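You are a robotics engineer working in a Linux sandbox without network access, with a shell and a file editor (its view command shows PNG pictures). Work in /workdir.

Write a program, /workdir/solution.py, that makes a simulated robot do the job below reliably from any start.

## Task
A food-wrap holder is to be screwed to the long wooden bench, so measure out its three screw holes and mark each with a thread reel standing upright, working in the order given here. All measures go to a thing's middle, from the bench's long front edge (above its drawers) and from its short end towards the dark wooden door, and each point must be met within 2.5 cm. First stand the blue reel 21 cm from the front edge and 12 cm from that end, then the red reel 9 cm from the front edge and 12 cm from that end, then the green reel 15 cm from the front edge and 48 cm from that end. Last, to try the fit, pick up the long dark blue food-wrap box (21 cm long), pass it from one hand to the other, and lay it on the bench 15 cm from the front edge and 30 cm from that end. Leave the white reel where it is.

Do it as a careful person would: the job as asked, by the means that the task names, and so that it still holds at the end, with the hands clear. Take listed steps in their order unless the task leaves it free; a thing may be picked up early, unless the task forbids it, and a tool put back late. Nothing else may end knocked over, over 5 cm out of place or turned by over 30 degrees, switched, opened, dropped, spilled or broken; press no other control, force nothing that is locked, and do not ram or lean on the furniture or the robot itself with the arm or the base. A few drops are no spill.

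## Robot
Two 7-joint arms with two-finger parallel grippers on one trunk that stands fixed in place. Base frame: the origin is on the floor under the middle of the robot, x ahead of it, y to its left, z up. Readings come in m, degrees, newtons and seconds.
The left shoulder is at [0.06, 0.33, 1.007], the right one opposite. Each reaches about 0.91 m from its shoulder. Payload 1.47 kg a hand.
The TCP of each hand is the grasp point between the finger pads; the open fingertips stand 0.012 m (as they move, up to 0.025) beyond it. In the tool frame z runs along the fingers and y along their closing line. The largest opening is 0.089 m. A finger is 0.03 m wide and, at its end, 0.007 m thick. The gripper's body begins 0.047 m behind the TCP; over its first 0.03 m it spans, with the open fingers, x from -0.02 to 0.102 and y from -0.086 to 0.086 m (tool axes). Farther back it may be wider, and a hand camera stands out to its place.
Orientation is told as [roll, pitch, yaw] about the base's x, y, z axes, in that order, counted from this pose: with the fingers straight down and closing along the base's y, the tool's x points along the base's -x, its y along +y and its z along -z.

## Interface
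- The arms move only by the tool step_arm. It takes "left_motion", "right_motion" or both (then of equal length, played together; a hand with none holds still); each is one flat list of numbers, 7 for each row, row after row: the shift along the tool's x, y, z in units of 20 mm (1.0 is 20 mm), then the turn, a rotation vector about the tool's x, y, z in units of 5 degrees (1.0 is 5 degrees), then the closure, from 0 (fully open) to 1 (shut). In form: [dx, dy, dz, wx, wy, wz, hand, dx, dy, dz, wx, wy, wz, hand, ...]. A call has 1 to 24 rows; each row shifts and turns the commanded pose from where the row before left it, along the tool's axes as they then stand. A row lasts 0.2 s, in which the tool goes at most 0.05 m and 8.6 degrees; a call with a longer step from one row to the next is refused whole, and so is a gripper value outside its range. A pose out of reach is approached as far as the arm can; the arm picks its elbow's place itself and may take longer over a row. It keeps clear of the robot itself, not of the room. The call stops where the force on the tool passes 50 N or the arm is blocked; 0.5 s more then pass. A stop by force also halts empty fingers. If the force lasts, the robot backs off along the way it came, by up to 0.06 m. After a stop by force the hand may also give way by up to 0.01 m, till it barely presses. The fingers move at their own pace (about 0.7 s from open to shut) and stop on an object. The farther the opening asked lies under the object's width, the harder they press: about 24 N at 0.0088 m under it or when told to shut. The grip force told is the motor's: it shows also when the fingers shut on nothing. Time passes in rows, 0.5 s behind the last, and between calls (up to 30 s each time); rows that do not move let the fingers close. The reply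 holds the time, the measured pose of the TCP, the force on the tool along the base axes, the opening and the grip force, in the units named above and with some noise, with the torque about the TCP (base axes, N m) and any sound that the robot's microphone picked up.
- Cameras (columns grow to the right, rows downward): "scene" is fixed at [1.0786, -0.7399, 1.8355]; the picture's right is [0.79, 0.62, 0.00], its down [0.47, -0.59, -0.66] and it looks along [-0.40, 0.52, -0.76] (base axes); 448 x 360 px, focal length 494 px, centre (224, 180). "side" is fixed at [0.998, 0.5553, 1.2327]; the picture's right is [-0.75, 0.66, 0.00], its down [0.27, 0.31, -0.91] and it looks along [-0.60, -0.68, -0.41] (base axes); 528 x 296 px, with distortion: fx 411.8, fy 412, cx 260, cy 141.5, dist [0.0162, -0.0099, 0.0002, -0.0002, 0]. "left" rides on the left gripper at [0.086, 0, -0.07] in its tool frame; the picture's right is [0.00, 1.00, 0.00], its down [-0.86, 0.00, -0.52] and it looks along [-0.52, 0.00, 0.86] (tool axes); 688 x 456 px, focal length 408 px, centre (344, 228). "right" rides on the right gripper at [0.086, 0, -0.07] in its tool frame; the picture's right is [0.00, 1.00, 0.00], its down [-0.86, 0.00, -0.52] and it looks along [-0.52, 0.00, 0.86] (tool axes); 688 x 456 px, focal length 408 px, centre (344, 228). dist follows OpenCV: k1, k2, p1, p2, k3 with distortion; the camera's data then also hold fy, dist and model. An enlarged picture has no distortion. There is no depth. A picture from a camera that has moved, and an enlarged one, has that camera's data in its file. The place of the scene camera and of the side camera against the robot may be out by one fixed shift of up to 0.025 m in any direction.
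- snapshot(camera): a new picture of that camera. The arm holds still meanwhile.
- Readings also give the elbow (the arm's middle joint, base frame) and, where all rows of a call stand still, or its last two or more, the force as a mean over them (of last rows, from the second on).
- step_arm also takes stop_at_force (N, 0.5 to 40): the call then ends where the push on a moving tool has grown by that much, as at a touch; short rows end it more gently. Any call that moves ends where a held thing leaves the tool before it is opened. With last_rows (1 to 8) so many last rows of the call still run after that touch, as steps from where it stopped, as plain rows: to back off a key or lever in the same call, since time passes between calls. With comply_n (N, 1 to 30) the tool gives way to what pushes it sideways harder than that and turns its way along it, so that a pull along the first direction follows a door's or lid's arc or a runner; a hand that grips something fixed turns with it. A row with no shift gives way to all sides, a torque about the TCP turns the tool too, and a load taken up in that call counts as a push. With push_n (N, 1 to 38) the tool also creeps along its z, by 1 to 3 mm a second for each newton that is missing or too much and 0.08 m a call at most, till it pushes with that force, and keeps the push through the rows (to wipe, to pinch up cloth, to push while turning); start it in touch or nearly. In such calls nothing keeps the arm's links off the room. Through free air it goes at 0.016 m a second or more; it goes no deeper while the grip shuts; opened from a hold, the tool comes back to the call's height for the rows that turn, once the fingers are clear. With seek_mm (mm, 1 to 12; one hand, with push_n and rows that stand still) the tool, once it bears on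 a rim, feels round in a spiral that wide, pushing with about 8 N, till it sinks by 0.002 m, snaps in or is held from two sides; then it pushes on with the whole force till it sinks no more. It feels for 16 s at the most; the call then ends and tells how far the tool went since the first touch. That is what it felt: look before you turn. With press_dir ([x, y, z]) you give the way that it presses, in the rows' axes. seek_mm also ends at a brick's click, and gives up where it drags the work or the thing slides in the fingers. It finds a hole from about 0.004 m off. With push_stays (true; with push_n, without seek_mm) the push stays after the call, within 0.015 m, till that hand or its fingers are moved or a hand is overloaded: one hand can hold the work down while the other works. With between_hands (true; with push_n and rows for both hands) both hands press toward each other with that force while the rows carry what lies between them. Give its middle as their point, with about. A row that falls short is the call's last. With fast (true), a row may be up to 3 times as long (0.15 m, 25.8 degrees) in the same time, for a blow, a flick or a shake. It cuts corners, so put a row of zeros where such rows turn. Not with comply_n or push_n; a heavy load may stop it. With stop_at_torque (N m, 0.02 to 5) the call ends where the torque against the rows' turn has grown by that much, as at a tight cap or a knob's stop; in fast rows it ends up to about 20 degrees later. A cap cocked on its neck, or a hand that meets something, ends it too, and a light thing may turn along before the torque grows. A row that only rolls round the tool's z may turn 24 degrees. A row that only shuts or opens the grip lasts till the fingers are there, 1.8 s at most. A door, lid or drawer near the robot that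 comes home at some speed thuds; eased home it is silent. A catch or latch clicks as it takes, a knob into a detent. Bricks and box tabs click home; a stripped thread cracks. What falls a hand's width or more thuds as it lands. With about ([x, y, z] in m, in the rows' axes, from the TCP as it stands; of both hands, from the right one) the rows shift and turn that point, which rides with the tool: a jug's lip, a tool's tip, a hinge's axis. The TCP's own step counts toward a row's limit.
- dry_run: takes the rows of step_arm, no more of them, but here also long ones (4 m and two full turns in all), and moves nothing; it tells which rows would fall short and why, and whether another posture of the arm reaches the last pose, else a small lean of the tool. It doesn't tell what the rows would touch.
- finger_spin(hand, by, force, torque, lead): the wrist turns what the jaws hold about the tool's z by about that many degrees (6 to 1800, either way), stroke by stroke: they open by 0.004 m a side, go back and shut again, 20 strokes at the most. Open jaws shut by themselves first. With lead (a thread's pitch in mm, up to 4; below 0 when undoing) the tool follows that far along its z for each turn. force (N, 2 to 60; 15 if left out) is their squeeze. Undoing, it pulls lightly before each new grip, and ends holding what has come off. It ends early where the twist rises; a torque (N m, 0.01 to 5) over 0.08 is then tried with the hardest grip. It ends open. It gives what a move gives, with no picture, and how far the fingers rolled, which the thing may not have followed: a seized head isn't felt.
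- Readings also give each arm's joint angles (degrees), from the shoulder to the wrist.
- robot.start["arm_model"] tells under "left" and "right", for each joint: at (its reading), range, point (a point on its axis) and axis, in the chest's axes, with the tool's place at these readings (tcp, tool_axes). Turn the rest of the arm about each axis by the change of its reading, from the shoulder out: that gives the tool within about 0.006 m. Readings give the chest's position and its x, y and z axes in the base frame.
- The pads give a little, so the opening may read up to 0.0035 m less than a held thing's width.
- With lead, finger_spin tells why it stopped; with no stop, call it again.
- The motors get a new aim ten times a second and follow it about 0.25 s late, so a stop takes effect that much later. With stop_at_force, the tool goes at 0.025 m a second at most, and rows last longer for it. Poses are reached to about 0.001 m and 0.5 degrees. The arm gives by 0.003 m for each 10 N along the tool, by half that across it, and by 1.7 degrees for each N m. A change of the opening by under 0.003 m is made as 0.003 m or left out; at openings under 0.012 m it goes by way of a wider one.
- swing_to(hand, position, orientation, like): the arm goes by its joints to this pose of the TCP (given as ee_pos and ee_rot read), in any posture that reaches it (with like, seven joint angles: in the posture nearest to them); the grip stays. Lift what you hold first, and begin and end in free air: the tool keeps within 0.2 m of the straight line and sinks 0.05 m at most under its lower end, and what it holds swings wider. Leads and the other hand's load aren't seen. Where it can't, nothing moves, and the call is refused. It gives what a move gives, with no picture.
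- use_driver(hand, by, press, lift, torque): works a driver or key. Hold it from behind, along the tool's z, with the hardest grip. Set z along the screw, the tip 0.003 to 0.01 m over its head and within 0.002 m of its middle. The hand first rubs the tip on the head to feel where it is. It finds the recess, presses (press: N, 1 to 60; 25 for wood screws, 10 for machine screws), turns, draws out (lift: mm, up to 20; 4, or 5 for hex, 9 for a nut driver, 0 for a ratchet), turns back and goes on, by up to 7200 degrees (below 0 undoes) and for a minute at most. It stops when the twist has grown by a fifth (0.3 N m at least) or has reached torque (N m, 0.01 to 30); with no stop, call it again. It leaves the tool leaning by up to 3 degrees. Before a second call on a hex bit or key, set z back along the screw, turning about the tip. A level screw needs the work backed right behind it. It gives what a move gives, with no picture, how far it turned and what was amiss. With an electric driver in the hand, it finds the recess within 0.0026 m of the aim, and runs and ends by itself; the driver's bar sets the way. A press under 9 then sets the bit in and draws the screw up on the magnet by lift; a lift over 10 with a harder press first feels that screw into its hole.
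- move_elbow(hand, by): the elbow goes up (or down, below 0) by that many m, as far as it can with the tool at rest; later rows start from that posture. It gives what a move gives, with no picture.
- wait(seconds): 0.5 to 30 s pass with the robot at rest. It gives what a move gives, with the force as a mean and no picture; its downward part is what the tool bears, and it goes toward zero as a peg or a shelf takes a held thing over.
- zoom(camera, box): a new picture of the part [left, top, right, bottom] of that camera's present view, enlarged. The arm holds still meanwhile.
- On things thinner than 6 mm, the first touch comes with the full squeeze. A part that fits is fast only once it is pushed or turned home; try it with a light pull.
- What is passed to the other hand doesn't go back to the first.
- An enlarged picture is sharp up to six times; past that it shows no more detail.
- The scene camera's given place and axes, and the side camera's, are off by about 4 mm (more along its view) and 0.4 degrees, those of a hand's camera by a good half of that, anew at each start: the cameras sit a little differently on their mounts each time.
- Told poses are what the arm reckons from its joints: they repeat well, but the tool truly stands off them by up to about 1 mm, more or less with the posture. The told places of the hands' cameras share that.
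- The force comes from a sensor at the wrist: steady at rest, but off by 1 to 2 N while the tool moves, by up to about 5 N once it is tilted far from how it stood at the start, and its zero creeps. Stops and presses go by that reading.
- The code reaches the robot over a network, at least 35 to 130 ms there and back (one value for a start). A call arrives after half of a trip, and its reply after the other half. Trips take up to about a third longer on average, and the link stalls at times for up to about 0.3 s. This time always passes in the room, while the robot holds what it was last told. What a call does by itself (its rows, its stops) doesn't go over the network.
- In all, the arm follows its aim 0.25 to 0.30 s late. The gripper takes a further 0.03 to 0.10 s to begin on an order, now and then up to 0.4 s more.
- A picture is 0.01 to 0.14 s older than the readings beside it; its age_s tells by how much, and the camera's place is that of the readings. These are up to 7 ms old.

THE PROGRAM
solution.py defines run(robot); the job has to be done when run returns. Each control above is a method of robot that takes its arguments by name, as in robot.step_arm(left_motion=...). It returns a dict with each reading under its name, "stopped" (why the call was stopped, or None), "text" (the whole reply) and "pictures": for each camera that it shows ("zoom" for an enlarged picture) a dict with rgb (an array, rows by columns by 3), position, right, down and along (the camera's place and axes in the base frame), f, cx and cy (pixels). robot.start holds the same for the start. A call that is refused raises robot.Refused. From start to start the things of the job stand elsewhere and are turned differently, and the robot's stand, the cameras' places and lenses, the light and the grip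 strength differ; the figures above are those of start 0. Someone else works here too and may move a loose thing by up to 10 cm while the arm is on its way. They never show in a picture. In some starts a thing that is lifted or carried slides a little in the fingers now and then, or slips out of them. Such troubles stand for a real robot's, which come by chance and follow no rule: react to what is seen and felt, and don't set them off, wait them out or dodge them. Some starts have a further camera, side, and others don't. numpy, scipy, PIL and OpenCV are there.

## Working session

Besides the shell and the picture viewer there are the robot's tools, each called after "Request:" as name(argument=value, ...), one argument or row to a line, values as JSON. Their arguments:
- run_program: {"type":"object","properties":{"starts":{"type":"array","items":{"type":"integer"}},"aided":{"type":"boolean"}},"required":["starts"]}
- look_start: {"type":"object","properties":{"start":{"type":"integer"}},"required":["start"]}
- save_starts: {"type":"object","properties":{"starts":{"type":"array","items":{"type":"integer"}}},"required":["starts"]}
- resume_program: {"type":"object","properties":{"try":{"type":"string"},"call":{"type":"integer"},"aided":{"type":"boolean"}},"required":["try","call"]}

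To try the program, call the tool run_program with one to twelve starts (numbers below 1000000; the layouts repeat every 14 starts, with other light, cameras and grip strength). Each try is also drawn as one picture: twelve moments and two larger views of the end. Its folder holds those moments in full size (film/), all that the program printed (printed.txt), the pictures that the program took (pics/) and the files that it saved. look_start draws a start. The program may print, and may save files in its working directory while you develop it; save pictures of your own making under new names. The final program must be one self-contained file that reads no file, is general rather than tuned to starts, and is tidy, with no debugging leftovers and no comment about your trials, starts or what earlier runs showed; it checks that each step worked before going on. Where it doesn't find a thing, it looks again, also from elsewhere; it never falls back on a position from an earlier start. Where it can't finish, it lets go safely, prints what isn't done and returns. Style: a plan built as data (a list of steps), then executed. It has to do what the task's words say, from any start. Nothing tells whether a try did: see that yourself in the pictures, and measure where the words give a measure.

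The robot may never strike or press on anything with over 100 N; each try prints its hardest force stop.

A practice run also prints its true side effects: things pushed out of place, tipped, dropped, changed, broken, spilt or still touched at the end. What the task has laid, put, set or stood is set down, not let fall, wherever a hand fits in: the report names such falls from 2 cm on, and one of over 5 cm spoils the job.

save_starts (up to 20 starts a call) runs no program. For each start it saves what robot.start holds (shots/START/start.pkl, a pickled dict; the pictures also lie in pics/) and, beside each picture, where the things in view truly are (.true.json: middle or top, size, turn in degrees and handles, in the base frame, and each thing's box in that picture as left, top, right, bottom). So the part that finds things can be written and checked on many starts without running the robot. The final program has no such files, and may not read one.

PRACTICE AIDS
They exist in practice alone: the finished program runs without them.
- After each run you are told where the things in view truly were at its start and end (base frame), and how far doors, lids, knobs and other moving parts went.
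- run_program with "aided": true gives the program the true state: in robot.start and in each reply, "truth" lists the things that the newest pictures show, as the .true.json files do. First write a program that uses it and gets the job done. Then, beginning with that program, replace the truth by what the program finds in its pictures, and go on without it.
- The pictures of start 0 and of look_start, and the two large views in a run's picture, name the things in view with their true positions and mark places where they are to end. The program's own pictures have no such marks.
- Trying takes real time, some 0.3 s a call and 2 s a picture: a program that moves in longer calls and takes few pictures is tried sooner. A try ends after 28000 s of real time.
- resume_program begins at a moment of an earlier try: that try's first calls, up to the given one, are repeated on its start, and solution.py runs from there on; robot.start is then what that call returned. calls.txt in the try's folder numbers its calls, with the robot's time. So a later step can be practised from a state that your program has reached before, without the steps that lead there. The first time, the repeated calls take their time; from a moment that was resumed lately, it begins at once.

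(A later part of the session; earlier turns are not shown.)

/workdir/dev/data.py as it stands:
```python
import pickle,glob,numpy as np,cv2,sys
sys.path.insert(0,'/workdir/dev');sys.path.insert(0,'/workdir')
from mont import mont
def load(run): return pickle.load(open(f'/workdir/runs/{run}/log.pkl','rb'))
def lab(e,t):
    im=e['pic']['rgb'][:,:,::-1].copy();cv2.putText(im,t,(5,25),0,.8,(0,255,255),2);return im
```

```bash
cd /workdir && ls -R src dev && cat src/1_head.py
```

```text
dev:
a.png
aided1.py
base.py
data.py
kin.py
m_left.png
m_right.png
m_scene.png
m_side.png
mont.py
stats.py
t_corner.py
t_geo.py
t_things.py
vis.py

src:
1_head.py
2_vision.py
"""Mark three screw holes on the bench with thread reels, then try the fit with the food-wrap box.

The bench's corner, the reels and the box are found by fitting their shapes to the pictures of the
hand cameras.  PLAN is then worked off in order.  After every action the bench is looked at again,
and the first step that does not hold is done next; so a thing that has slipped, fallen over or been
moved is dealt with like any other.

A hand's pose is [x, y, z, heading, lean].  The heading is the direction of the hand's camera side,
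and the lean tips the fingers from straight down towards it (degrees).  The closing line stays level.
"""
import itertools
import math
from dataclasses import dataclass, replace

import cv2
import numpy as np
from scipy.spatial.transform import Rotation


@dataclass(frozen=True)
class Step:
    action: str
    thing: str
    from_front: float
    from_end: float


PLAN = [
    Step("stand", "blue reel", from_front=0.21, from_end=0.12),
    Step("stand", "red reel", from_front=0.09, from_end=0.12),
    Step("stand", "green reel", from_front=0.15, from_end=0.48),
    Step("pass and lay", "box", from_front=0.15, from_end=0.30),
]
LEAVE_ALONE = ["white reel"]

TOLERANCE = 0.025               # what the task allows
AIM = 0.012                     # a thing farther off than this is placed again

REEL_RADIUS, REEL_HALF = 0.0157, 0.020
THREAD_RADIUS, THREAD_HALF = 0.0135, 0.0155
BOX_HALVES = [(0.105, 0.0225, 0.025), (0.105, 0.025, 0.0225)]   # on either kind of long face

SIDE = {"left": 1, "right": -1}
OTHER = {"left": "right", "right": "left"}
FULL_OPENING = 0.089
UP = np.array([0.0, 0.0, 1.0])


class Trouble(Exception):
    """An action has not gone as planned."""


# ---------------------------------------------------------------- geometry

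def turned(heading, rise=0.0):
    """Axes whose x points along `heading` and rises by `rise` (degrees; numbers or arrays)."""
    angles = np.stack(np.broadcast_arrays(heading, np.negative(rise)), axis=-1)
    return Rotation.from_euler("ZY", angles, degrees=True).as_matrix()


def tool_axes(pose):
    return turned(pose[3], pose[4]) * [1, -1, -1]


def wrap(angle, period=360.0):
    return (angle + period / 2) % period - period / 2


def bearing(vector):
    return math.degrees(math.atan2(vector[1], vector[0]))


def raised(pose, by):
    return pose + [0, 0, by, 0, 0]


def backed(pose, by):
    """The pose drawn back along the fingers."""
    return pose - np.r_[by * tool_axes(pose)[:, 2], 0, 0]


def grid(*axes):
    return np.stack(np.meshgrid(*axes, indexing="ij"), axis=-1).reshape(-1, len(axes))


@dataclass(frozen=True)
class Bench:
    corner: np.ndarray          # where the front edge meets the door end, on the top
    heading: float              # direction from the front edge to the back

    @property
    def top(self):
        return self.corner[2]

    def point(self, from_front, from_end, height=0.0):
        local = np.stack(np.broadcast_arrays(from_front, np.negative(from_end), height), axis=-1)
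        return self.corner + local @ turned(self.heading).T

    def measures(self, point):
        """Distances from the front edge and from the door end."""
        return ((point - self.corner) @ turned(self.heading))[..., :2] * [1, -1]


@dataclass(frozen=True)
class Thing:
    """A reel or the box.  Its own x is its long axis, so an upright reel has a rise of 90."""
    name: str
    centre: np.ndarray
    heading: float
    rise: float
    half: tuple = (REEL_HALF, REEL_RADIUS, REEL_RADIUS)

    @property
    def axes(self):
        return turned(self.heading, self.rise)

    @property
    def upright(self):
        return abs(self.rise) > 45

    @property
    def half_height(self):
        return float(np.abs(self.axes[2]) @ self.half)

    def distance(self, points):
        """How far the points are from the surface (below 0: inside)."""
        local = np.abs((points - self.centre) @ self.axes)
        if self.name == "box":
            beyond = local - self.half
        else:
            beyond = np.stack([local[..., 0], np.hypot(local[..., 1], local[..., 2])], -1) - self.half[:2]
        return np.linalg.norm(np.maximum(beyond, 0), axis=-1) + np.minimum(beyond.max(axis=-1), 0)

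    def corners(self):
        return self.centre + (grid(*[(-1, 1)] * 3) * self.half) @ self.axes.T


def fingertip(opening):
    """How far the fingertips stand beyond the TCP."""
    return 0.025 - 0.013 * (opening / FULL_OPENING) ** 3


def finger_blocks(opening):
    """Both fingers with their links, as (x, y, z) ranges in the tool's frame."""
    tip, inner = fingertip(opening), opening / 2
    parts = [(0.007, tip - 0.018, tip), (0.014, tip - 0.045, tip - 0.018), (0.034, -0.047, tip - 0.045)]
    return [((-0.015, 0.015), (side * inner, side * (inner + thick)), (near, far))
            for side in (-1, 1) for thick, near, far in parts]
```

```bash
cd /workdir && cat src/2_vision.py
```

```text
# ---------------------------------------------------------------- pictures

def ramp(value, middle, width):
    return np.clip((value - middle) / width, -1, 1).astype(np.float32)


class View:
    """A picture of a hand camera, and what its pixels speak for (+1) or against (-1)."""

    def __init__(self, picture, tcp, axes, opening):
        self.eye = np.asarray(picture["position"], float)
        self.axes = np.array([picture["right"], picture["down"], picture["along"]], float).T
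        self.focal = float(picture["f"])
        self.middle = np.array([picture["cx"], picture["cy"]], float) - 0.5
        red, green, blue = cv2.split(np.log(cv2.GaussianBlur(picture["rgb"].astype(np.float32), (0, 0), 0.8) + 8))
        self.tints = np.dstack([red - green, blue - green, green])
        self.clear = np.ones(green.shape, np.float32)
        for block in finger_blocks(opening):
            self.blank(self.clear, tcp + grid(*block) @ axes.T, margin=5)
        self.edges = self.edge_directions()
        self.evidence = {}

    def pixels(self, points):
        local = (points - self.eye) @ self.axes
        return self.middle + self.focal * local[..., :2] / np.maximum(local[..., 2:], 1e-3)

    def sample(self, image, points):
        """The image's values at a table of points in space; 0 outside the picture."""
        where = np.clip(self.pixels(points), -99, 9999).astype(np.float32)
        return cv2.remap(image, where, None, cv2.INTER_LINEAR)

    def blank(self, image, points, margin):
        """Zero the image over the outline of the points."""
        hull = cv2.convexHull(np.clip(self.pixels(points), -9999, 9999).round().astype(np.int32))
        cv2.fillConvexPoly(image, hull, 0)
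        cv2.polylines(image, [hull], True, 0, 2 * margin)

    def edge_directions(self):
        """Per pixel the edge's normal as a doubled angle, of a length from 0 (flat) to 1."""
        smooth = cv2.GaussianBlur(self.tints * np.float32([1, 1, 0.4]), (0, 0), 1.0)
        down, right = np.gradient(smooth, axis=(0, 1))
        xx, yy, xy = (right * right).sum(2), (down * down).sum(2), (right * down).sum(2)
        return np.dstack([xx - yy, 2 * xy]) * (self.clear / (xx + yy + 0.014 ** 2))[..., None]

    def outline(self, points, tangents):
        """How well edges run through the points along the tangents, from -1 to 1."""
        run = self.pixels(points + 1e-3 * tangents) - self.pixels(points)
        twice = 2 * np.arctan2(run[..., 1], run[..., 0])
        edges = self.sample(self.edges, points)
        return -(edges[..., 0] * np.cos(twice) + edges[..., 1] * np.sin(twice))

    def read_colours(self, bench):
        """Tell the things' colours apart, with the bare wood of the bench as the reference."""
        spots = bench.point(*grid(np.arange(0.02, 0.32, 0.006), np.arange(0.02, 1.0, 0.006)).T)[None]
        tints = self.sample(self.tints, spots)[self.sample(self.clear, spots) > 0.99]
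        wood = tints[tints[:, 0] - tints[:, 1] > 0.15]
        if len(wood) < 20:
            wood = self.tints[self.clear > 0]
        red, blue, light = np.moveaxis(self.tints - np.median(wood, axis=0), 2, 0)
        blueness, dark = blue - 0.4 * red, ramp(-light, 0.1, 0.15)
        redness = red + 0.5 * blue
        grey = np.minimum(ramp(-np.abs(blueness - 0.38), -0.2, 0.08), ramp(-np.abs(redness), -0.12, 0.05))
        colours = {
            "box": ramp(blueness, 0.38, 0.25),
            "blue reel": np.minimum(ramp(blueness, 0.47, 0.15), dark),
            "red reel": np.minimum(ramp(redness, 0.27, 0.15), dark),
            "green reel": ramp(-redness, 0.16, 0.1),
            "white reel": np.minimum(grey, ramp(-np.abs(light + 0.3), -0.5, 0.1)),
            "bare wood": np.minimum(ramp(-np.abs(blueness), -0.17, 0.05), ramp(-np.abs(red), -0.2, 0.05)),
        }
        self.evidence = {name: image * self.clear for name, image in colours.items()}
        return self


def climb(score, start, spread, rounds=12, trials=96):
    """Cross-entropy search near `start` for the parameters with the best score."""
    random = np.random.default_rng(0)
    mean, scatter = np.array(start, float), np.diag(np.square(spread))
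    for _ in range(rounds):
        tried = random.multivariate_normal(mean, scatter, trials)
        tried[0] = mean
        best = tried[np.argsort(-score(tried))[:trials // 8]]
        scatter = 0.3 * scatter + 0.7 * (best - mean).T @ (best - mean) / len(best)
        mean = best.mean(axis=0)
    return mean, float(score(mean[None])[0])


def corner_in_view(view, level):
    """The corner that two long edges make round a plain surface, as it appears on the plane z = level."""
    def best_corner(middle, heading, cell, span):
        front, end, gap = round(0.26 / cell), round(0.18 / cell), round(0.012 / cell)
        count = 2 * round(span / cell) + 1
        us, vs = np.arange(count + end) * cell - span, np.arange(count + front) * cell - span
        frame = Bench(middle, heading)
        points = frame.point(us[:, None], vs[None, :])
        seen = view.sample(view.clear, points)
        along_front = view.outline(points, turned(heading)[:, 1])
        along_end = view.outline(points, turned(heading)[:, 0])

        def mean(values, rows, columns):
            def total(image):
                sums = cv2.integral(np.float64(image))
                part = [sums[i:i + count, j:j + count] for i in rows for j in columns]
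                return part[0] - part[1] - part[2] + part[3]
            size = (rows[1] - rows[0]) * (columns[1] - columns[0])
            return total(values) / np.maximum(total(seen), 0.6 * size)

        front_edge, end_edge = mean(along_front, (0, 1), (gap, front)), mean(along_end, (gap, end), (0, 1))
        plain = 1 - mean(np.abs(along_front), (gap, end // 2), (gap, front // 2))
        score = np.sqrt(np.maximum(front_edge, 0) * np.maximum(end_edge, 0)) * plain ** 2
        i, j = np.unravel_index(score.argmax(), score.shape)
        return score[i, j], frame.point(us[i], vs[j]), heading

    below = np.r_[view.eye[:2], level]
    _, corner, heading = max((best_corner(below, h, 0.003, 0.33) for h in np.arange(-15, 15.1, 1.5)),
                             key=lambda found: found[0])
    return max((best_corner(corner, heading + h, 0.0007, 0.007) for h in np.arange(-1.6, 1.61, 0.2)),
               key=lambda found: found[0])


def find_bench(views, level):
    """The bench, if the lines of sight to its corner meet in one point at a table's height."""
    sights = [(view.eye, *corner_in_view(view, level)) for view in views]
    for pair in itertools.combinations([sight for sight in sights if sight[1] > 0.25], 2):
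        (eye_a, _, corner_a, heading_a), (eye_b, _, corner_b, heading_b) = pair
        rays = np.array([corner_a - eye_a, eye_b - corner_b]).T
        lengths = np.linalg.lstsq(rays, eye_b - eye_a, rcond=None)[0]
        on_a, on_b = eye_a + lengths[0] * rays[:, 0], eye_b - lengths[1] * rays[:, 1]
        if np.linalg.norm(on_a - on_b) < 0.005 and abs(heading_a - heading_b) < 1.5 and abs(on_a[2] - level) < 0.12:
            return Bench((on_a + on_b) / 2, (heading_a + heading_b) / 2)
    return None


def reel_scores(view, name, centres, axes):
    """For each supposed reel, how well its thread's colour and its near flange's rim are borne out."""
    sight = view.eye - centres
    sight /= np.linalg.norm(sight, axis=1, keepdims=True)
    axes = axes * np.where((sight * axes).sum(1, keepdims=True) < 0, -1, 1)
    end_on = (sight * axes).sum(1, keepdims=True)
    side_on = np.sqrt(np.maximum(1 - end_on ** 2, 1e-6))
    facing = ((sight - end_on * axes) / side_on)[:, None]
    centres, axes = centres[:, None], axes[:, None]
    across = np.cross(axes, facing)

    even = np.arange(0.05, 1, 0.1)
    aside, along = grid(THREAD_RADIUS * (2 * even - 1), even).T
    out = np.sqrt(THREAD_RADIUS ** 2 - aside ** 2)
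    overhang = np.sqrt(REEL_RADIUS ** 2 - aside ** 2) - out
    shown = np.maximum(2 * THREAD_HALF - overhang * end_on / side_on, 0)
    points = centres + aside[:, None] * across + out[:, None] * facing + (along * shown - THREAD_HALF)[..., None] * axes
    weight = shown / (2 * THREAD_HALF) * side_on * np.minimum(side_on / 0.55, 1) ** 2     # colour fades at a graze
    thread = (view.sample(view.evidence[name], points) * weight).mean(1)

    angles = np.linspace(0, 2 * np.pi, 40, endpoint=False)[:, None]
    spokes = np.cos(angles) * facing + np.sin(angles) * across
    rim = view.outline(centres + REEL_HALF * axes + REEL_RADIUS * spokes, np.cross(axes, spokes))
    return thread + 0.7 * rim.mean(1) * end_on[:, 0]


def lone_patch(view, name, spots):
    """For each spot, how much of the reel's colour is on it and not round about it."""
    angles = np.linspace(0, 2 * np.pi, 16, endpoint=False)[:, None]
    ring = np.cos(angles) * view.axes[:, 0] + np.sin(angles) * view.axes[:, 1]
    colour = np.maximum(view.evidence[name], 0)
    within, around = (view.sample(colour, spots[:, None] + radius * ring).mean(1) for radius in (0.007, 0.032))
    return within - 1.5 * around


def share_of_views(views, spots):
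    """How many views' worth of sight there is of each spot; at least one."""
    return np.maximum(sum(view.sample(view.clear, spots[:, None])[:, 0] for view in views), 1)


def fit_reel(views, bench, guess, spread):
    """The reel near `guess` that fits best, standing or lying as the guess does, and its score."""
    height = bench.top + (REEL_HALF if guess.upright else REEL_RADIUS)

    def score(tried):
        centres = np.c_[tried[:, :2], np.full(len(tried), height)]
        axes = turned(tried[:, 2], guess.rise)[..., 0]
        return sum(reel_scores(view, guess.name, centres, axes) for view in views)

    start = [*guess.centre[:2], guess.heading]
    (x, y, heading), quality = climb(score, start, [spread, spread, 0 if guess.upright else 15])
    reel = replace(guess, centre=np.array([x, y, height]), heading=heading)
    return reel, quality / share_of_views(views, reel.centre[None])[0]


def fit_any_reel(views, bench, name, near):
    """The reel near a point, whether it stands or lies, and its score."""
    guesses = [Thing(name, near, 0, 90)] + [Thing(name, near, heading, 0) for heading in (0, 45, 90, 135)]
    return max((fit_reel(views, bench, guess, 0.006) for guess in guesses), key=lambda fit: fit[1])


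def find_reel(views, bench, name):
    """The best of the likeliest places for a reel of that colour, and its score."""
    spots = bench.point(*grid(np.arange(0.01, 0.42, 0.005), np.arange(0.01, 0.95, 0.005)).T, 0.018)
    patches = sum(lone_patch(view, name, spots) for view in views) / share_of_views(views, spots)
    fits = [(None, 0.0)]
    enough = max(0.08, 0.4 * patches.max())
    while patches.max() > enough and len(fits) <= 4:
        near, patch = spots[patches.argmax()], patches.max()
        reel, quality = fit_any_reel(views, bench, name, near)
        fits.append((reel, min(quality, 2 * patch)))
        patches[np.linalg.norm(spots - near, axis=1) < 0.03] = -1
    return max(fits, key=lambda fit: fit[1])


def box_scores(view, centres, axes, half, pitch):
    """For each supposed box, the blue within its outline less the wood, as a share of one long face."""
    total = 0
    for normal in range(3):
        counts = [1 if k == normal else math.ceil(2 * half[k] / pitch) for k in range(3)]
        face = grid(*[((np.arange(n) + 0.5) / n * 2 - 1) * h for n, h in zip(counts, half)])
        outward = axes[..., normal] * np.sign(((view.eye - centres) * axes[..., normal]).sum(1, keepdims=True))
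        points = (centres + half[normal] * outward)[:, None] + face @ axes.transpose(0, 2, 1)
        sight = view.eye - points
        range_ = np.linalg.norm(sight, axis=2)
        seen = np.maximum((sight * outward[:, None]).sum(2), 0) / range_ ** 3
        total += (view.sample(view.evidence["box"], points) * seen).mean(1) * np.prod(half) / half[normal]
    return total * np.sum((view.eye - centres.mean(axis=0)) ** 2) / (half[0] * half[1])


def fit_box(views, guess, along, aside=0.0, height=0.0, heading=0.0, rise=0.0):
    """The box near `guess` that fits best, and its score; the arguments tell how far the guess may be out."""
    level = turned(guess.heading)

    def score(tried):
        centres = guess.centre + tried[:, :3] @ level.T
        axes = turned(guess.heading + tried[:, 3], guess.rise + tried[:, 4])
        return np.mean([box_scores(view, centres, axes, guess.half, 0.004) for view in views], axis=0)

    best, quality = climb(score, np.zeros(5), [along, aside, height, heading, rise], rounds=16)
    return replace(guess, centre=guess.centre + level @ best[:3], heading=guess.heading + best[3],
                   rise=guess.rise + best[4]), quality


def find_box(views, bench):
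    half = BOX_HALVES[0]
    tried = grid(np.arange(0.0, 0.42, 0.02), np.arange(0.04, 1.1, 0.02), np.arange(0, 180, 15))
    centres, axes = bench.point(tried[:, 0], tried[:, 1], half[2]), turned(tried[:, 2])
    best = np.sum([box_scores(view, centres, axes, half, 0.018) for view in views], axis=0).argmax()
    guesses = [Thing("box", np.r_[centres[best, :2], bench.top + half[2]], tried[best, 2], 0, half)
               for half in BOX_HALVES]
    return max((fit_box(views, guess, along=0.015, aside=0.008, heading=6) for guess in guesses),
               key=lambda fit: fit[1])
```

```bash
cd /workdir && cat dev/aided1.py
```

```text
import numpy as np, math, pickle
from scipy.spatial.transform import Rotation as Rot
_f=open('dbg.txt','w')
_p=print
def print(*a): _p(*a,file=_f,flush=True)
R0=np.diag([-1.,1,-1])
SIDE={'left':1,'right':-1}
def ori(yaw,lean):
    return Rot.from_euler('ZY',[yaw,lean],degrees=True).as_matrix()@R0
class Bot:
    def __init__(s,robot):
        s.r=robot;s.s=robot.start;s.yaw={'left':0.,'right':0.};s.open={'left':.089,'right':.089};s.log=[];s.truth={}
        s.note(s.s)
    def note(s,r):
        for t in r.get('truth',[]):
            if 'centre' in t:
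                o=s.truth.get(t['name'])
                if o and ('reel' in t['name'] or 'box' in t['name']) and np.linalg.norm(np.subtract(o['centre'],t['centre']))>.004: print('     truth',t['name'],o['centre'],'->',t['centre'],t['yaw'],t['tilt'])
            s.truth[t['name']]=t
    def frame(s,h):
        return np.array(s.s[h+'_ee_pos']),Rot.from_euler('xyz',s.s[h+'_ee_rot'],degrees=True).as_matrix()@R0
    def pose(s,h):
        r,p,y=s.s[h+'_ee_rot']
        return np.r_[s.s[h+'_ee_pos'],s.yaw[h]+(y-s.yaw[h]+180)%360-180,p]
    def rows(s,h,way,step,turn,g):
        p,R=s.frame(h);a=s.pose(h);out=[]
        for b in way:
            b=np.array(b,float)
            n=max(1,math.ceil(np.linalg.norm(b[:3]-a[:3])/step),math.ceil(np.linalg.norm(b[3:]-a[3:])/turn))
            for k in range(1,n+1):
                q=a+(b-a)*k/n;Rn=ori(*q[3:])
                out.append(([*(R.T@(q[:3]-p)/.02),*(Rot.from_matrix(R.T@Rn).as_rotvec(degrees=True)/5),g],q))
                p,R=q[:3],Rn
            a=b
        return out
    def move(s,h,*way,opening=None,step=.04,turn=7.5,**k):
        if opening is not None:s.open[h]=opening
        rows=s.rows(h,way,step,turn,1-s.open[h]/.089)
        for i in range(0,len(rows),24):
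            part=rows[i:i+24]
            s.s=s.r.step_arm(**{h+'_motion':[float(x) for r,q in part for x in r]},**k)
            s.yaw[h]=part[-1][1][3]
            if s.s['stopped']:break
        err=s.pose(h)-np.array(way[-1])
        print(s.s['clock'],h,np.round(s.pose(h),3).tolist(),'op',s.s[h+'_opening'],'F',s.s[h+'_contact_force'],'ERR %s'%np.round(err,3) if np.abs(err[:3]).max()>.004 or np.abs(err[3:]).max()>2 else '',s.s['stopped'] or '',[ (k,v) for k,v in s.s.items() if 'sound' in k or 'heard' in k] or '')
        return not s.s['stopped']
    def grip(s,h,o):
        s.open[h]=o
        s.s=s.r.step_arm(**{h+'_motion':[0,0,0,0,0,0,1-o/.089]})
        print(s.s['clock'],h,'grip',s.s[h+'_opening'],s.s[h+'_finger_force'],s.s[h+'_contact_force'],s.s[h+'_wrist_torque'],s.s['stopped'] or '')
    def snap(s,h,tag):
        r=s.r.snapshot(camera=h);s.note(r)
        s.log.append(dict(tag=tag,cam=h,pic=r['pictures'][h],truth=r.get('truth'),state={k:v for k,v in s.s.items() if k not in('pictures','truth','arm_model')}))
        return r
    def at(s,n): return np.array(s.truth[n]['centre'])
def run(robot):
    b=Bot(robot)
    try: job(b)
    finally: pickle.dump(b.log,open('log.pkl','wb'))
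def job(b):
    Z=.8
    b.move('left',[.58,.25,1.1,90,10],opening=0);b.snap('left','corner')
    b.move('left',[.58,.15,1.1,150,10]);b.snap('left','corner')
    b.move('left',[.66,.30,1.1,150,10]);b.snap('left','corner')
    x0=b.truth['front edge strip']['top'][0]-.127;y0=b.truth['front edge strip']['top'][1]+.95
    post={'left':[x0-.05,y0-.17,1.09,0,-12],'right':[x0-.05,y0-.60,1.09,0,-12]}
    def survey():
        for h in post: b.move(h,post[h],opening=0)
        for h in post: b.snap(h,'survey')
    survey()
    def az(h,p): return math.degrees(math.atan2(p[1]-.33*SIDE[h],p[0]-.06))+180*SIDE[h]
    for name,u,v in(('blue',.21,.12),('red',.09,.12),('green',.15,.48)):
      name+=' thread reel';h='left';goal=np.array([x0+u,y0-v])
      for attempt in range(3):
        c=b.at(name)
        if np.linalg.norm(c[:2]-goal)<.012 or 10<b.truth[name]['tilt']<170:break
        d=max(np.hypot(c[0]-.06,c[1]-.33),np.hypot(goal[0]-.06,goal[1]-.33))
        lean=float(np.clip((d-.64)/.0042,0,45));yaw=az(h,c)
        zt=Z+.006+.023*math.cos(math.radians(lean))+.015*math.sin(math.radians(lean))
        def tcp(xy,yaw,dz=0):
            tz=ori(yaw,lean)[:,2]
            return np.r_[np.r_[xy[:2],Z+.022]-tz*(zt-Z-.022)/-tz[2]+[0,0,dz],yaw,lean]
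        b.move(h,tcp(c,yaw,.16),tcp(c,yaw,.06),opening=.056);b.snap(h,'pregrasp')
        if np.linalg.norm(b.at(name)-c)>.004: 
            b.move(h,tcp(c,yaw,.16));survey();continue
        b.move(h,tcp(c,yaw),step=.02,stop_at_force=5)
        b.grip(h,0)
        gy=az(h,goal)
        ok=b.move(h,tcp(c,yaw,.055),step=.015);b.snap(h,'lifted')
        ok=ok and b.move(h,tcp(goal,gy,.055),tcp(goal,gy,.012),step=.025);b.snap(h,'carried')
        if ok:
            b.move(h,tcp(goal,gy,-.008),step=.005,stop_at_force=3)
        b.grip(h,.056);b.snap(h,'released')
        b.move(h,b.pose(h)+[0,0,.07,0,0],step=.02);b.snap(h,'left it')
        b.move(h,b.pose(h)+[0,0,.1,0,0])
        survey()
    name='food wrap box';L=40;off=.06
    for attempt in range(3):
        c=b.at(name);yw=(b.truth[name]['yaw']+90)%180-90
        g=np.r_[c[:2]-off*np.array([math.cos(math.radians(yw)),math.sin(math.radians(yw))]),Z+.036,yw-180,L]
        up=np.array([0,0,1.,0,0])
        b.move('right',g+.17*up,g+.07*up,opening=.075);b.snap('right','box pregrasp')
        if np.linalg.norm(b.at(name)-c)<.004: break
        b.move('right',g+.17*up);survey()
    b.move('right',g,step=.02,stop_at_force=5);b.grip('right',0)
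    b.move('right',g+.06*up,step=.015);b.snap('right','box lifted');b.s=b.r.wait(seconds=.5);print(b.s['right_mean force'],b.s['right_wrist_torque'])
    mid=np.array([x0+.12,y0-.30])
    b.move('right',[mid[0],mid[1]-off,Z+.096,-90,L],step=.025,turn=5);b.snap('right','box carried');b.snap('left','box carried')
    t=np.array([mid[0],mid[1]+off,Z+.096,90,L]);back=np.r_[-ori(90,L)[:,2],0,0]
    b.move('left',t+.16*back,t+.08*back,opening=.08);b.snap('left','box pretake')
    b.move('left',t,step=.02,stop_at_force=5);b.grip('left',0);b.snap('scene','both')
    b.grip('right',.08)
    b.move('right',b.pose('right')+np.r_[-.12*ori(-90,L)[:,2],0,0],step=.025);b.snap('left','box taken');b.snap('right','box taken')
    t=np.array([x0+.15,y0-.30+off,Z+.036,90,L])
    b.move('left',t+.06*up,t+.015*up,step=.02);b.snap('left','box carried');b.move('left',t-.008*up,step=.005,stop_at_force=4)
    b.grip('left',.075);b.move('left',b.pose('left')+.15*up,step=.025)
    survey()
```

```bash
cd /workdir && cat dev/kin.py dev/vis.py dev/t_things.py dev/mont.py; ls runs shots
```

```text
import numpy as np,pickle
from scipy.spatial.transform import Rotation as Rot
R0=np.diag([-1.,1,-1])
class Arm:
    def __init__(s,start,side):
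        m=start['arm_model'][side]
        s.at=np.radians(m['at']);s.rng=np.radians(m['range']);s.pt=np.array(m['point'])+start['chest position'];s.ax=np.array(m['axis']);s.ax/=np.linalg.norm(s.ax,axis=1)[:,None]
        s.tcp=np.array(m['tcp'])+start['chest position'];s.R=np.array(m['tool_axes']).T
    def fk(s,q):
        R=np.eye(3);t=np.zeros(3);P=[];A=[]
        for i in range(7):
            P.append(R@s.pt[i]+t);A.append(R@s.ax[i])
            r=Rot.from_rotvec(s.ax[i]*(q[i]-s.at[i])).as_matrix()
            t=t+R@(s.pt[i]-r@s.pt[i]);R=R@r
        return R@s.tcp+t,R@s.R,np.array(P),np.array(A)
    def ik(s,p,R,q,n=100):
        q=q.copy()
        for k in range(n):
            pp,RR,P,A=s.fk(q)
            e=np.r_[p-pp,0.3*Rot.from_matrix(R@RR.T).as_rotvec()]
            if np.linalg.norm(e)<3e-4: break
            J=np.r_[np.cross(A,pp-P).T,0.3*A.T]
            dq=J.T@np.linalg.solve(J@J.T+1e-4*np.eye(6),e)
            dq*=min(1,0.2/np.abs(dq).max())
            q=np.clip(q+dq,s.rng[:,0],s.rng[:,1])
        return q,np.linalg.norm(e)
def ori(yaw,lean): # lean>0: camera side rises
    return Rot.from_euler('z',yaw,degrees=True).as_matrix()@Rot.from_euler('y',lean,degrees=True).as_matrix()@R0
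if __name__=='__main__':
    st=pickle.load(open('shots/0/start.pkl','rb'))
    np.set_printoptions(precision=1,suppress=True,linewidth=150)
    for side in('left','right'):
        a=Arm(st,side)
        print(side,np.linalg.norm(a.pt[3]-a.pt[1]),np.linalg.norm(a.pt[4]-a.pt[3]))
        for yaw in(-60,-30,0,30,90,150,180,210,270):
            q=a.at.copy()
            for y in np.linspace(0,yaw,12): q,e=a.ik(a.tcp,ori(y,0),q)
            print(yaw,np.degrees(q),round(e,4))
import sys;sys.path.insert(0,'/workdir/dev')
from data import *
import time
exec(open('/workdir/src/1_head.py').read());exec(open('/workdir/src/2_vision.py').read())
def mkview(e):
    s=e['state'];h=e['cam']
    R=Rotation.from_euler('xyz',s[h+'_ee_rot'],degrees=True).as_matrix()*[-1,1,-1]
    return View(e['pic'],np.array(s[h+'_ee_pos']),R,s[h+'_opening'])
def truebench(L):
    for e in L:
        for t in e['truth'] or []:
            if 'strip' in t['name']: return Bench(np.array([t['top'][0]-.127,t['top'][1]+.95,.8]),0.)
NM={'blue thread reel':'blue reel','red thread reel':'red reel','green thread reel':'green reel','white thread reel':'white reel','food wrap box':'box'}
def truths(*es):
    return {NM[t['name']]:t for e in es for t in e['truth'] or [] if t['name'] in NM}
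from vis import *
np.set_printoptions(precision=1,suppress=True)
pat=sys.argv[1] if len(sys.argv)>1 else '005_*'
R={}
t0=time.time();n=0
for run in sorted(glob.glob('/workdir/runs/'+pat)):
    L=load(run.split('/')[-1]);B=truebench(L);last={}
    for i,e in enumerate(L):
        if e['tag']=='survey' and e['cam']=='left':
            n+=1
            T=truths(e,L[i+1]);T.setdefault('white reel',dict(centre=B.point(.29,.34,.02),tilt=0,yaw=0))
            vs=[mkview(x).read_colours(B) for x in(e,L[i+1])]
            box,q=find_box(vs,B)
            if 'box' in T:
                d=(box.centre-T['box']['centre'])*1e3;da=wrap(box.heading-T['box']['yaw'],180)
                R.setdefault('box',[]).append([*d[:2],q,da])
                if np.abs(d).max()>7 or abs(da)>4:print(run[-7:],i,'box',d,round(da,1),round(q,2),box.half,T['box']['tilt'])
            for v in vs:
                for k in v.evidence:
                    if k.endswith('reel'): v.blank(v.evidence[k],replace(box,half=tuple(np.add(box.half,.006))).corners(),1)
            for nm in('blue reel','red reel','green reel','white reel'):
                r,q=find_reel(vs,B,nm);last[nm]=r
                if r is None: print(run[-7:],i,nm,'NONE');continue
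                for v in vs:v.evidence[nm+'x']=v.evidence[nm].copy();v.blank(v.evidence[nm+'x'],r.corners(),3)
                R.setdefault(nm+' absent',[]).append([0,0,find_reel(vs,B,nm+'x')[1],0])
                if nm not in T: print(run[-7:],i,nm,'no truth',q);continue
                d=(r.centre-T[nm]['centre'])*1e3
                R.setdefault(nm,[]).append([*d[:2],q,0])
                if np.abs(d).max()>7 or r.upright!=(T[nm]['tilt']<45) or not r.upright:print(run[-7:],i,nm,d,round(q,2),r.rise,round(r.heading),T[nm]['tilt'],T[nm]['yaw'])
        if e['tag']=='pregrasp':
            T=truths(e);p=np.array(e['state']['left_ee_pos'])
            nm=min(T,key=lambda k:np.linalg.norm(p[:2]-T[k]['centre'][:2]))
            v=mkview(e).read_colours(B);r,q=fit_any_reel([v],B,nm,last[nm].centre)
            d=(r.centre-T[nm]['centre'])*1e3;R.setdefault('hover',[]).append([*d[:2],q,0])
            if np.abs(d).max()>5 or not r.upright or q<.3:print(run[-7:],i,'hover',nm,d,round(q,2),r.rise)
for k,v in R.items():
    v=np.array(v);print(k,len(v),'mean',v[:,:2].mean(0),'sd',v[:,:2].std(0),'q',np.round(np.percentile(v[:,2],[0,5,50,100]),2).tolist(),'ang',np.abs(v[:,3]).max().round(1))
print((time.time()-t0)/n)
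import sys,pickle,numpy as np,cv2
def mont(ims,cols,scale=1.0):
    ims=[cv2.resize(i,None,fx=scale,fy=scale,interpolation=cv2.INTER_AREA if scale<1 else cv2.INTER_CUBIC) for i in ims]
    h=max(i.shape[0] for i in ims);w=max(i.shape[1] for i in ims)
    rows=(len(ims)+cols-1)//cols
    out=np.zeros((rows*h,cols*w,3),np.uint8)
    for k,i in enumerate(ims):
        out[(k//cols)*h:(k//cols)*h+i.shape[0],(k%cols)*w:(k%cols)*w+i.shape[1]]=i
    return out
if __name__=='__main__':
    for cam,cols,sc in(('scene',4,1),('left',3,0.8),('right',3,.8),('side',3,1)):
        ims=[]
        for i in range(14):
            s=pickle.load(open(f'shots/{i}/start.pkl','rb'))
            im=s['pictures'][cam]['rgb'][:,:,::-1].copy()
            cv2.putText(im,str(i),(5,20),0,.7,(0,255,255),2)
            ims.append(im)
        cv2.imwrite(f'dev/m_{cam}.png',mont(ims,cols,sc))
runs:
002_start4
003_start4
004_start4
005_start0
005_start1
005_start10
005_start11
005_start13
005_start2
005_start3
005_start5
005_start6
005_start7
005_start8
005_start9
006_start6

shots:
0
1
10
11
12
13
14
15
16
17
18
19
2
3
4
5
6
7
8
9
```

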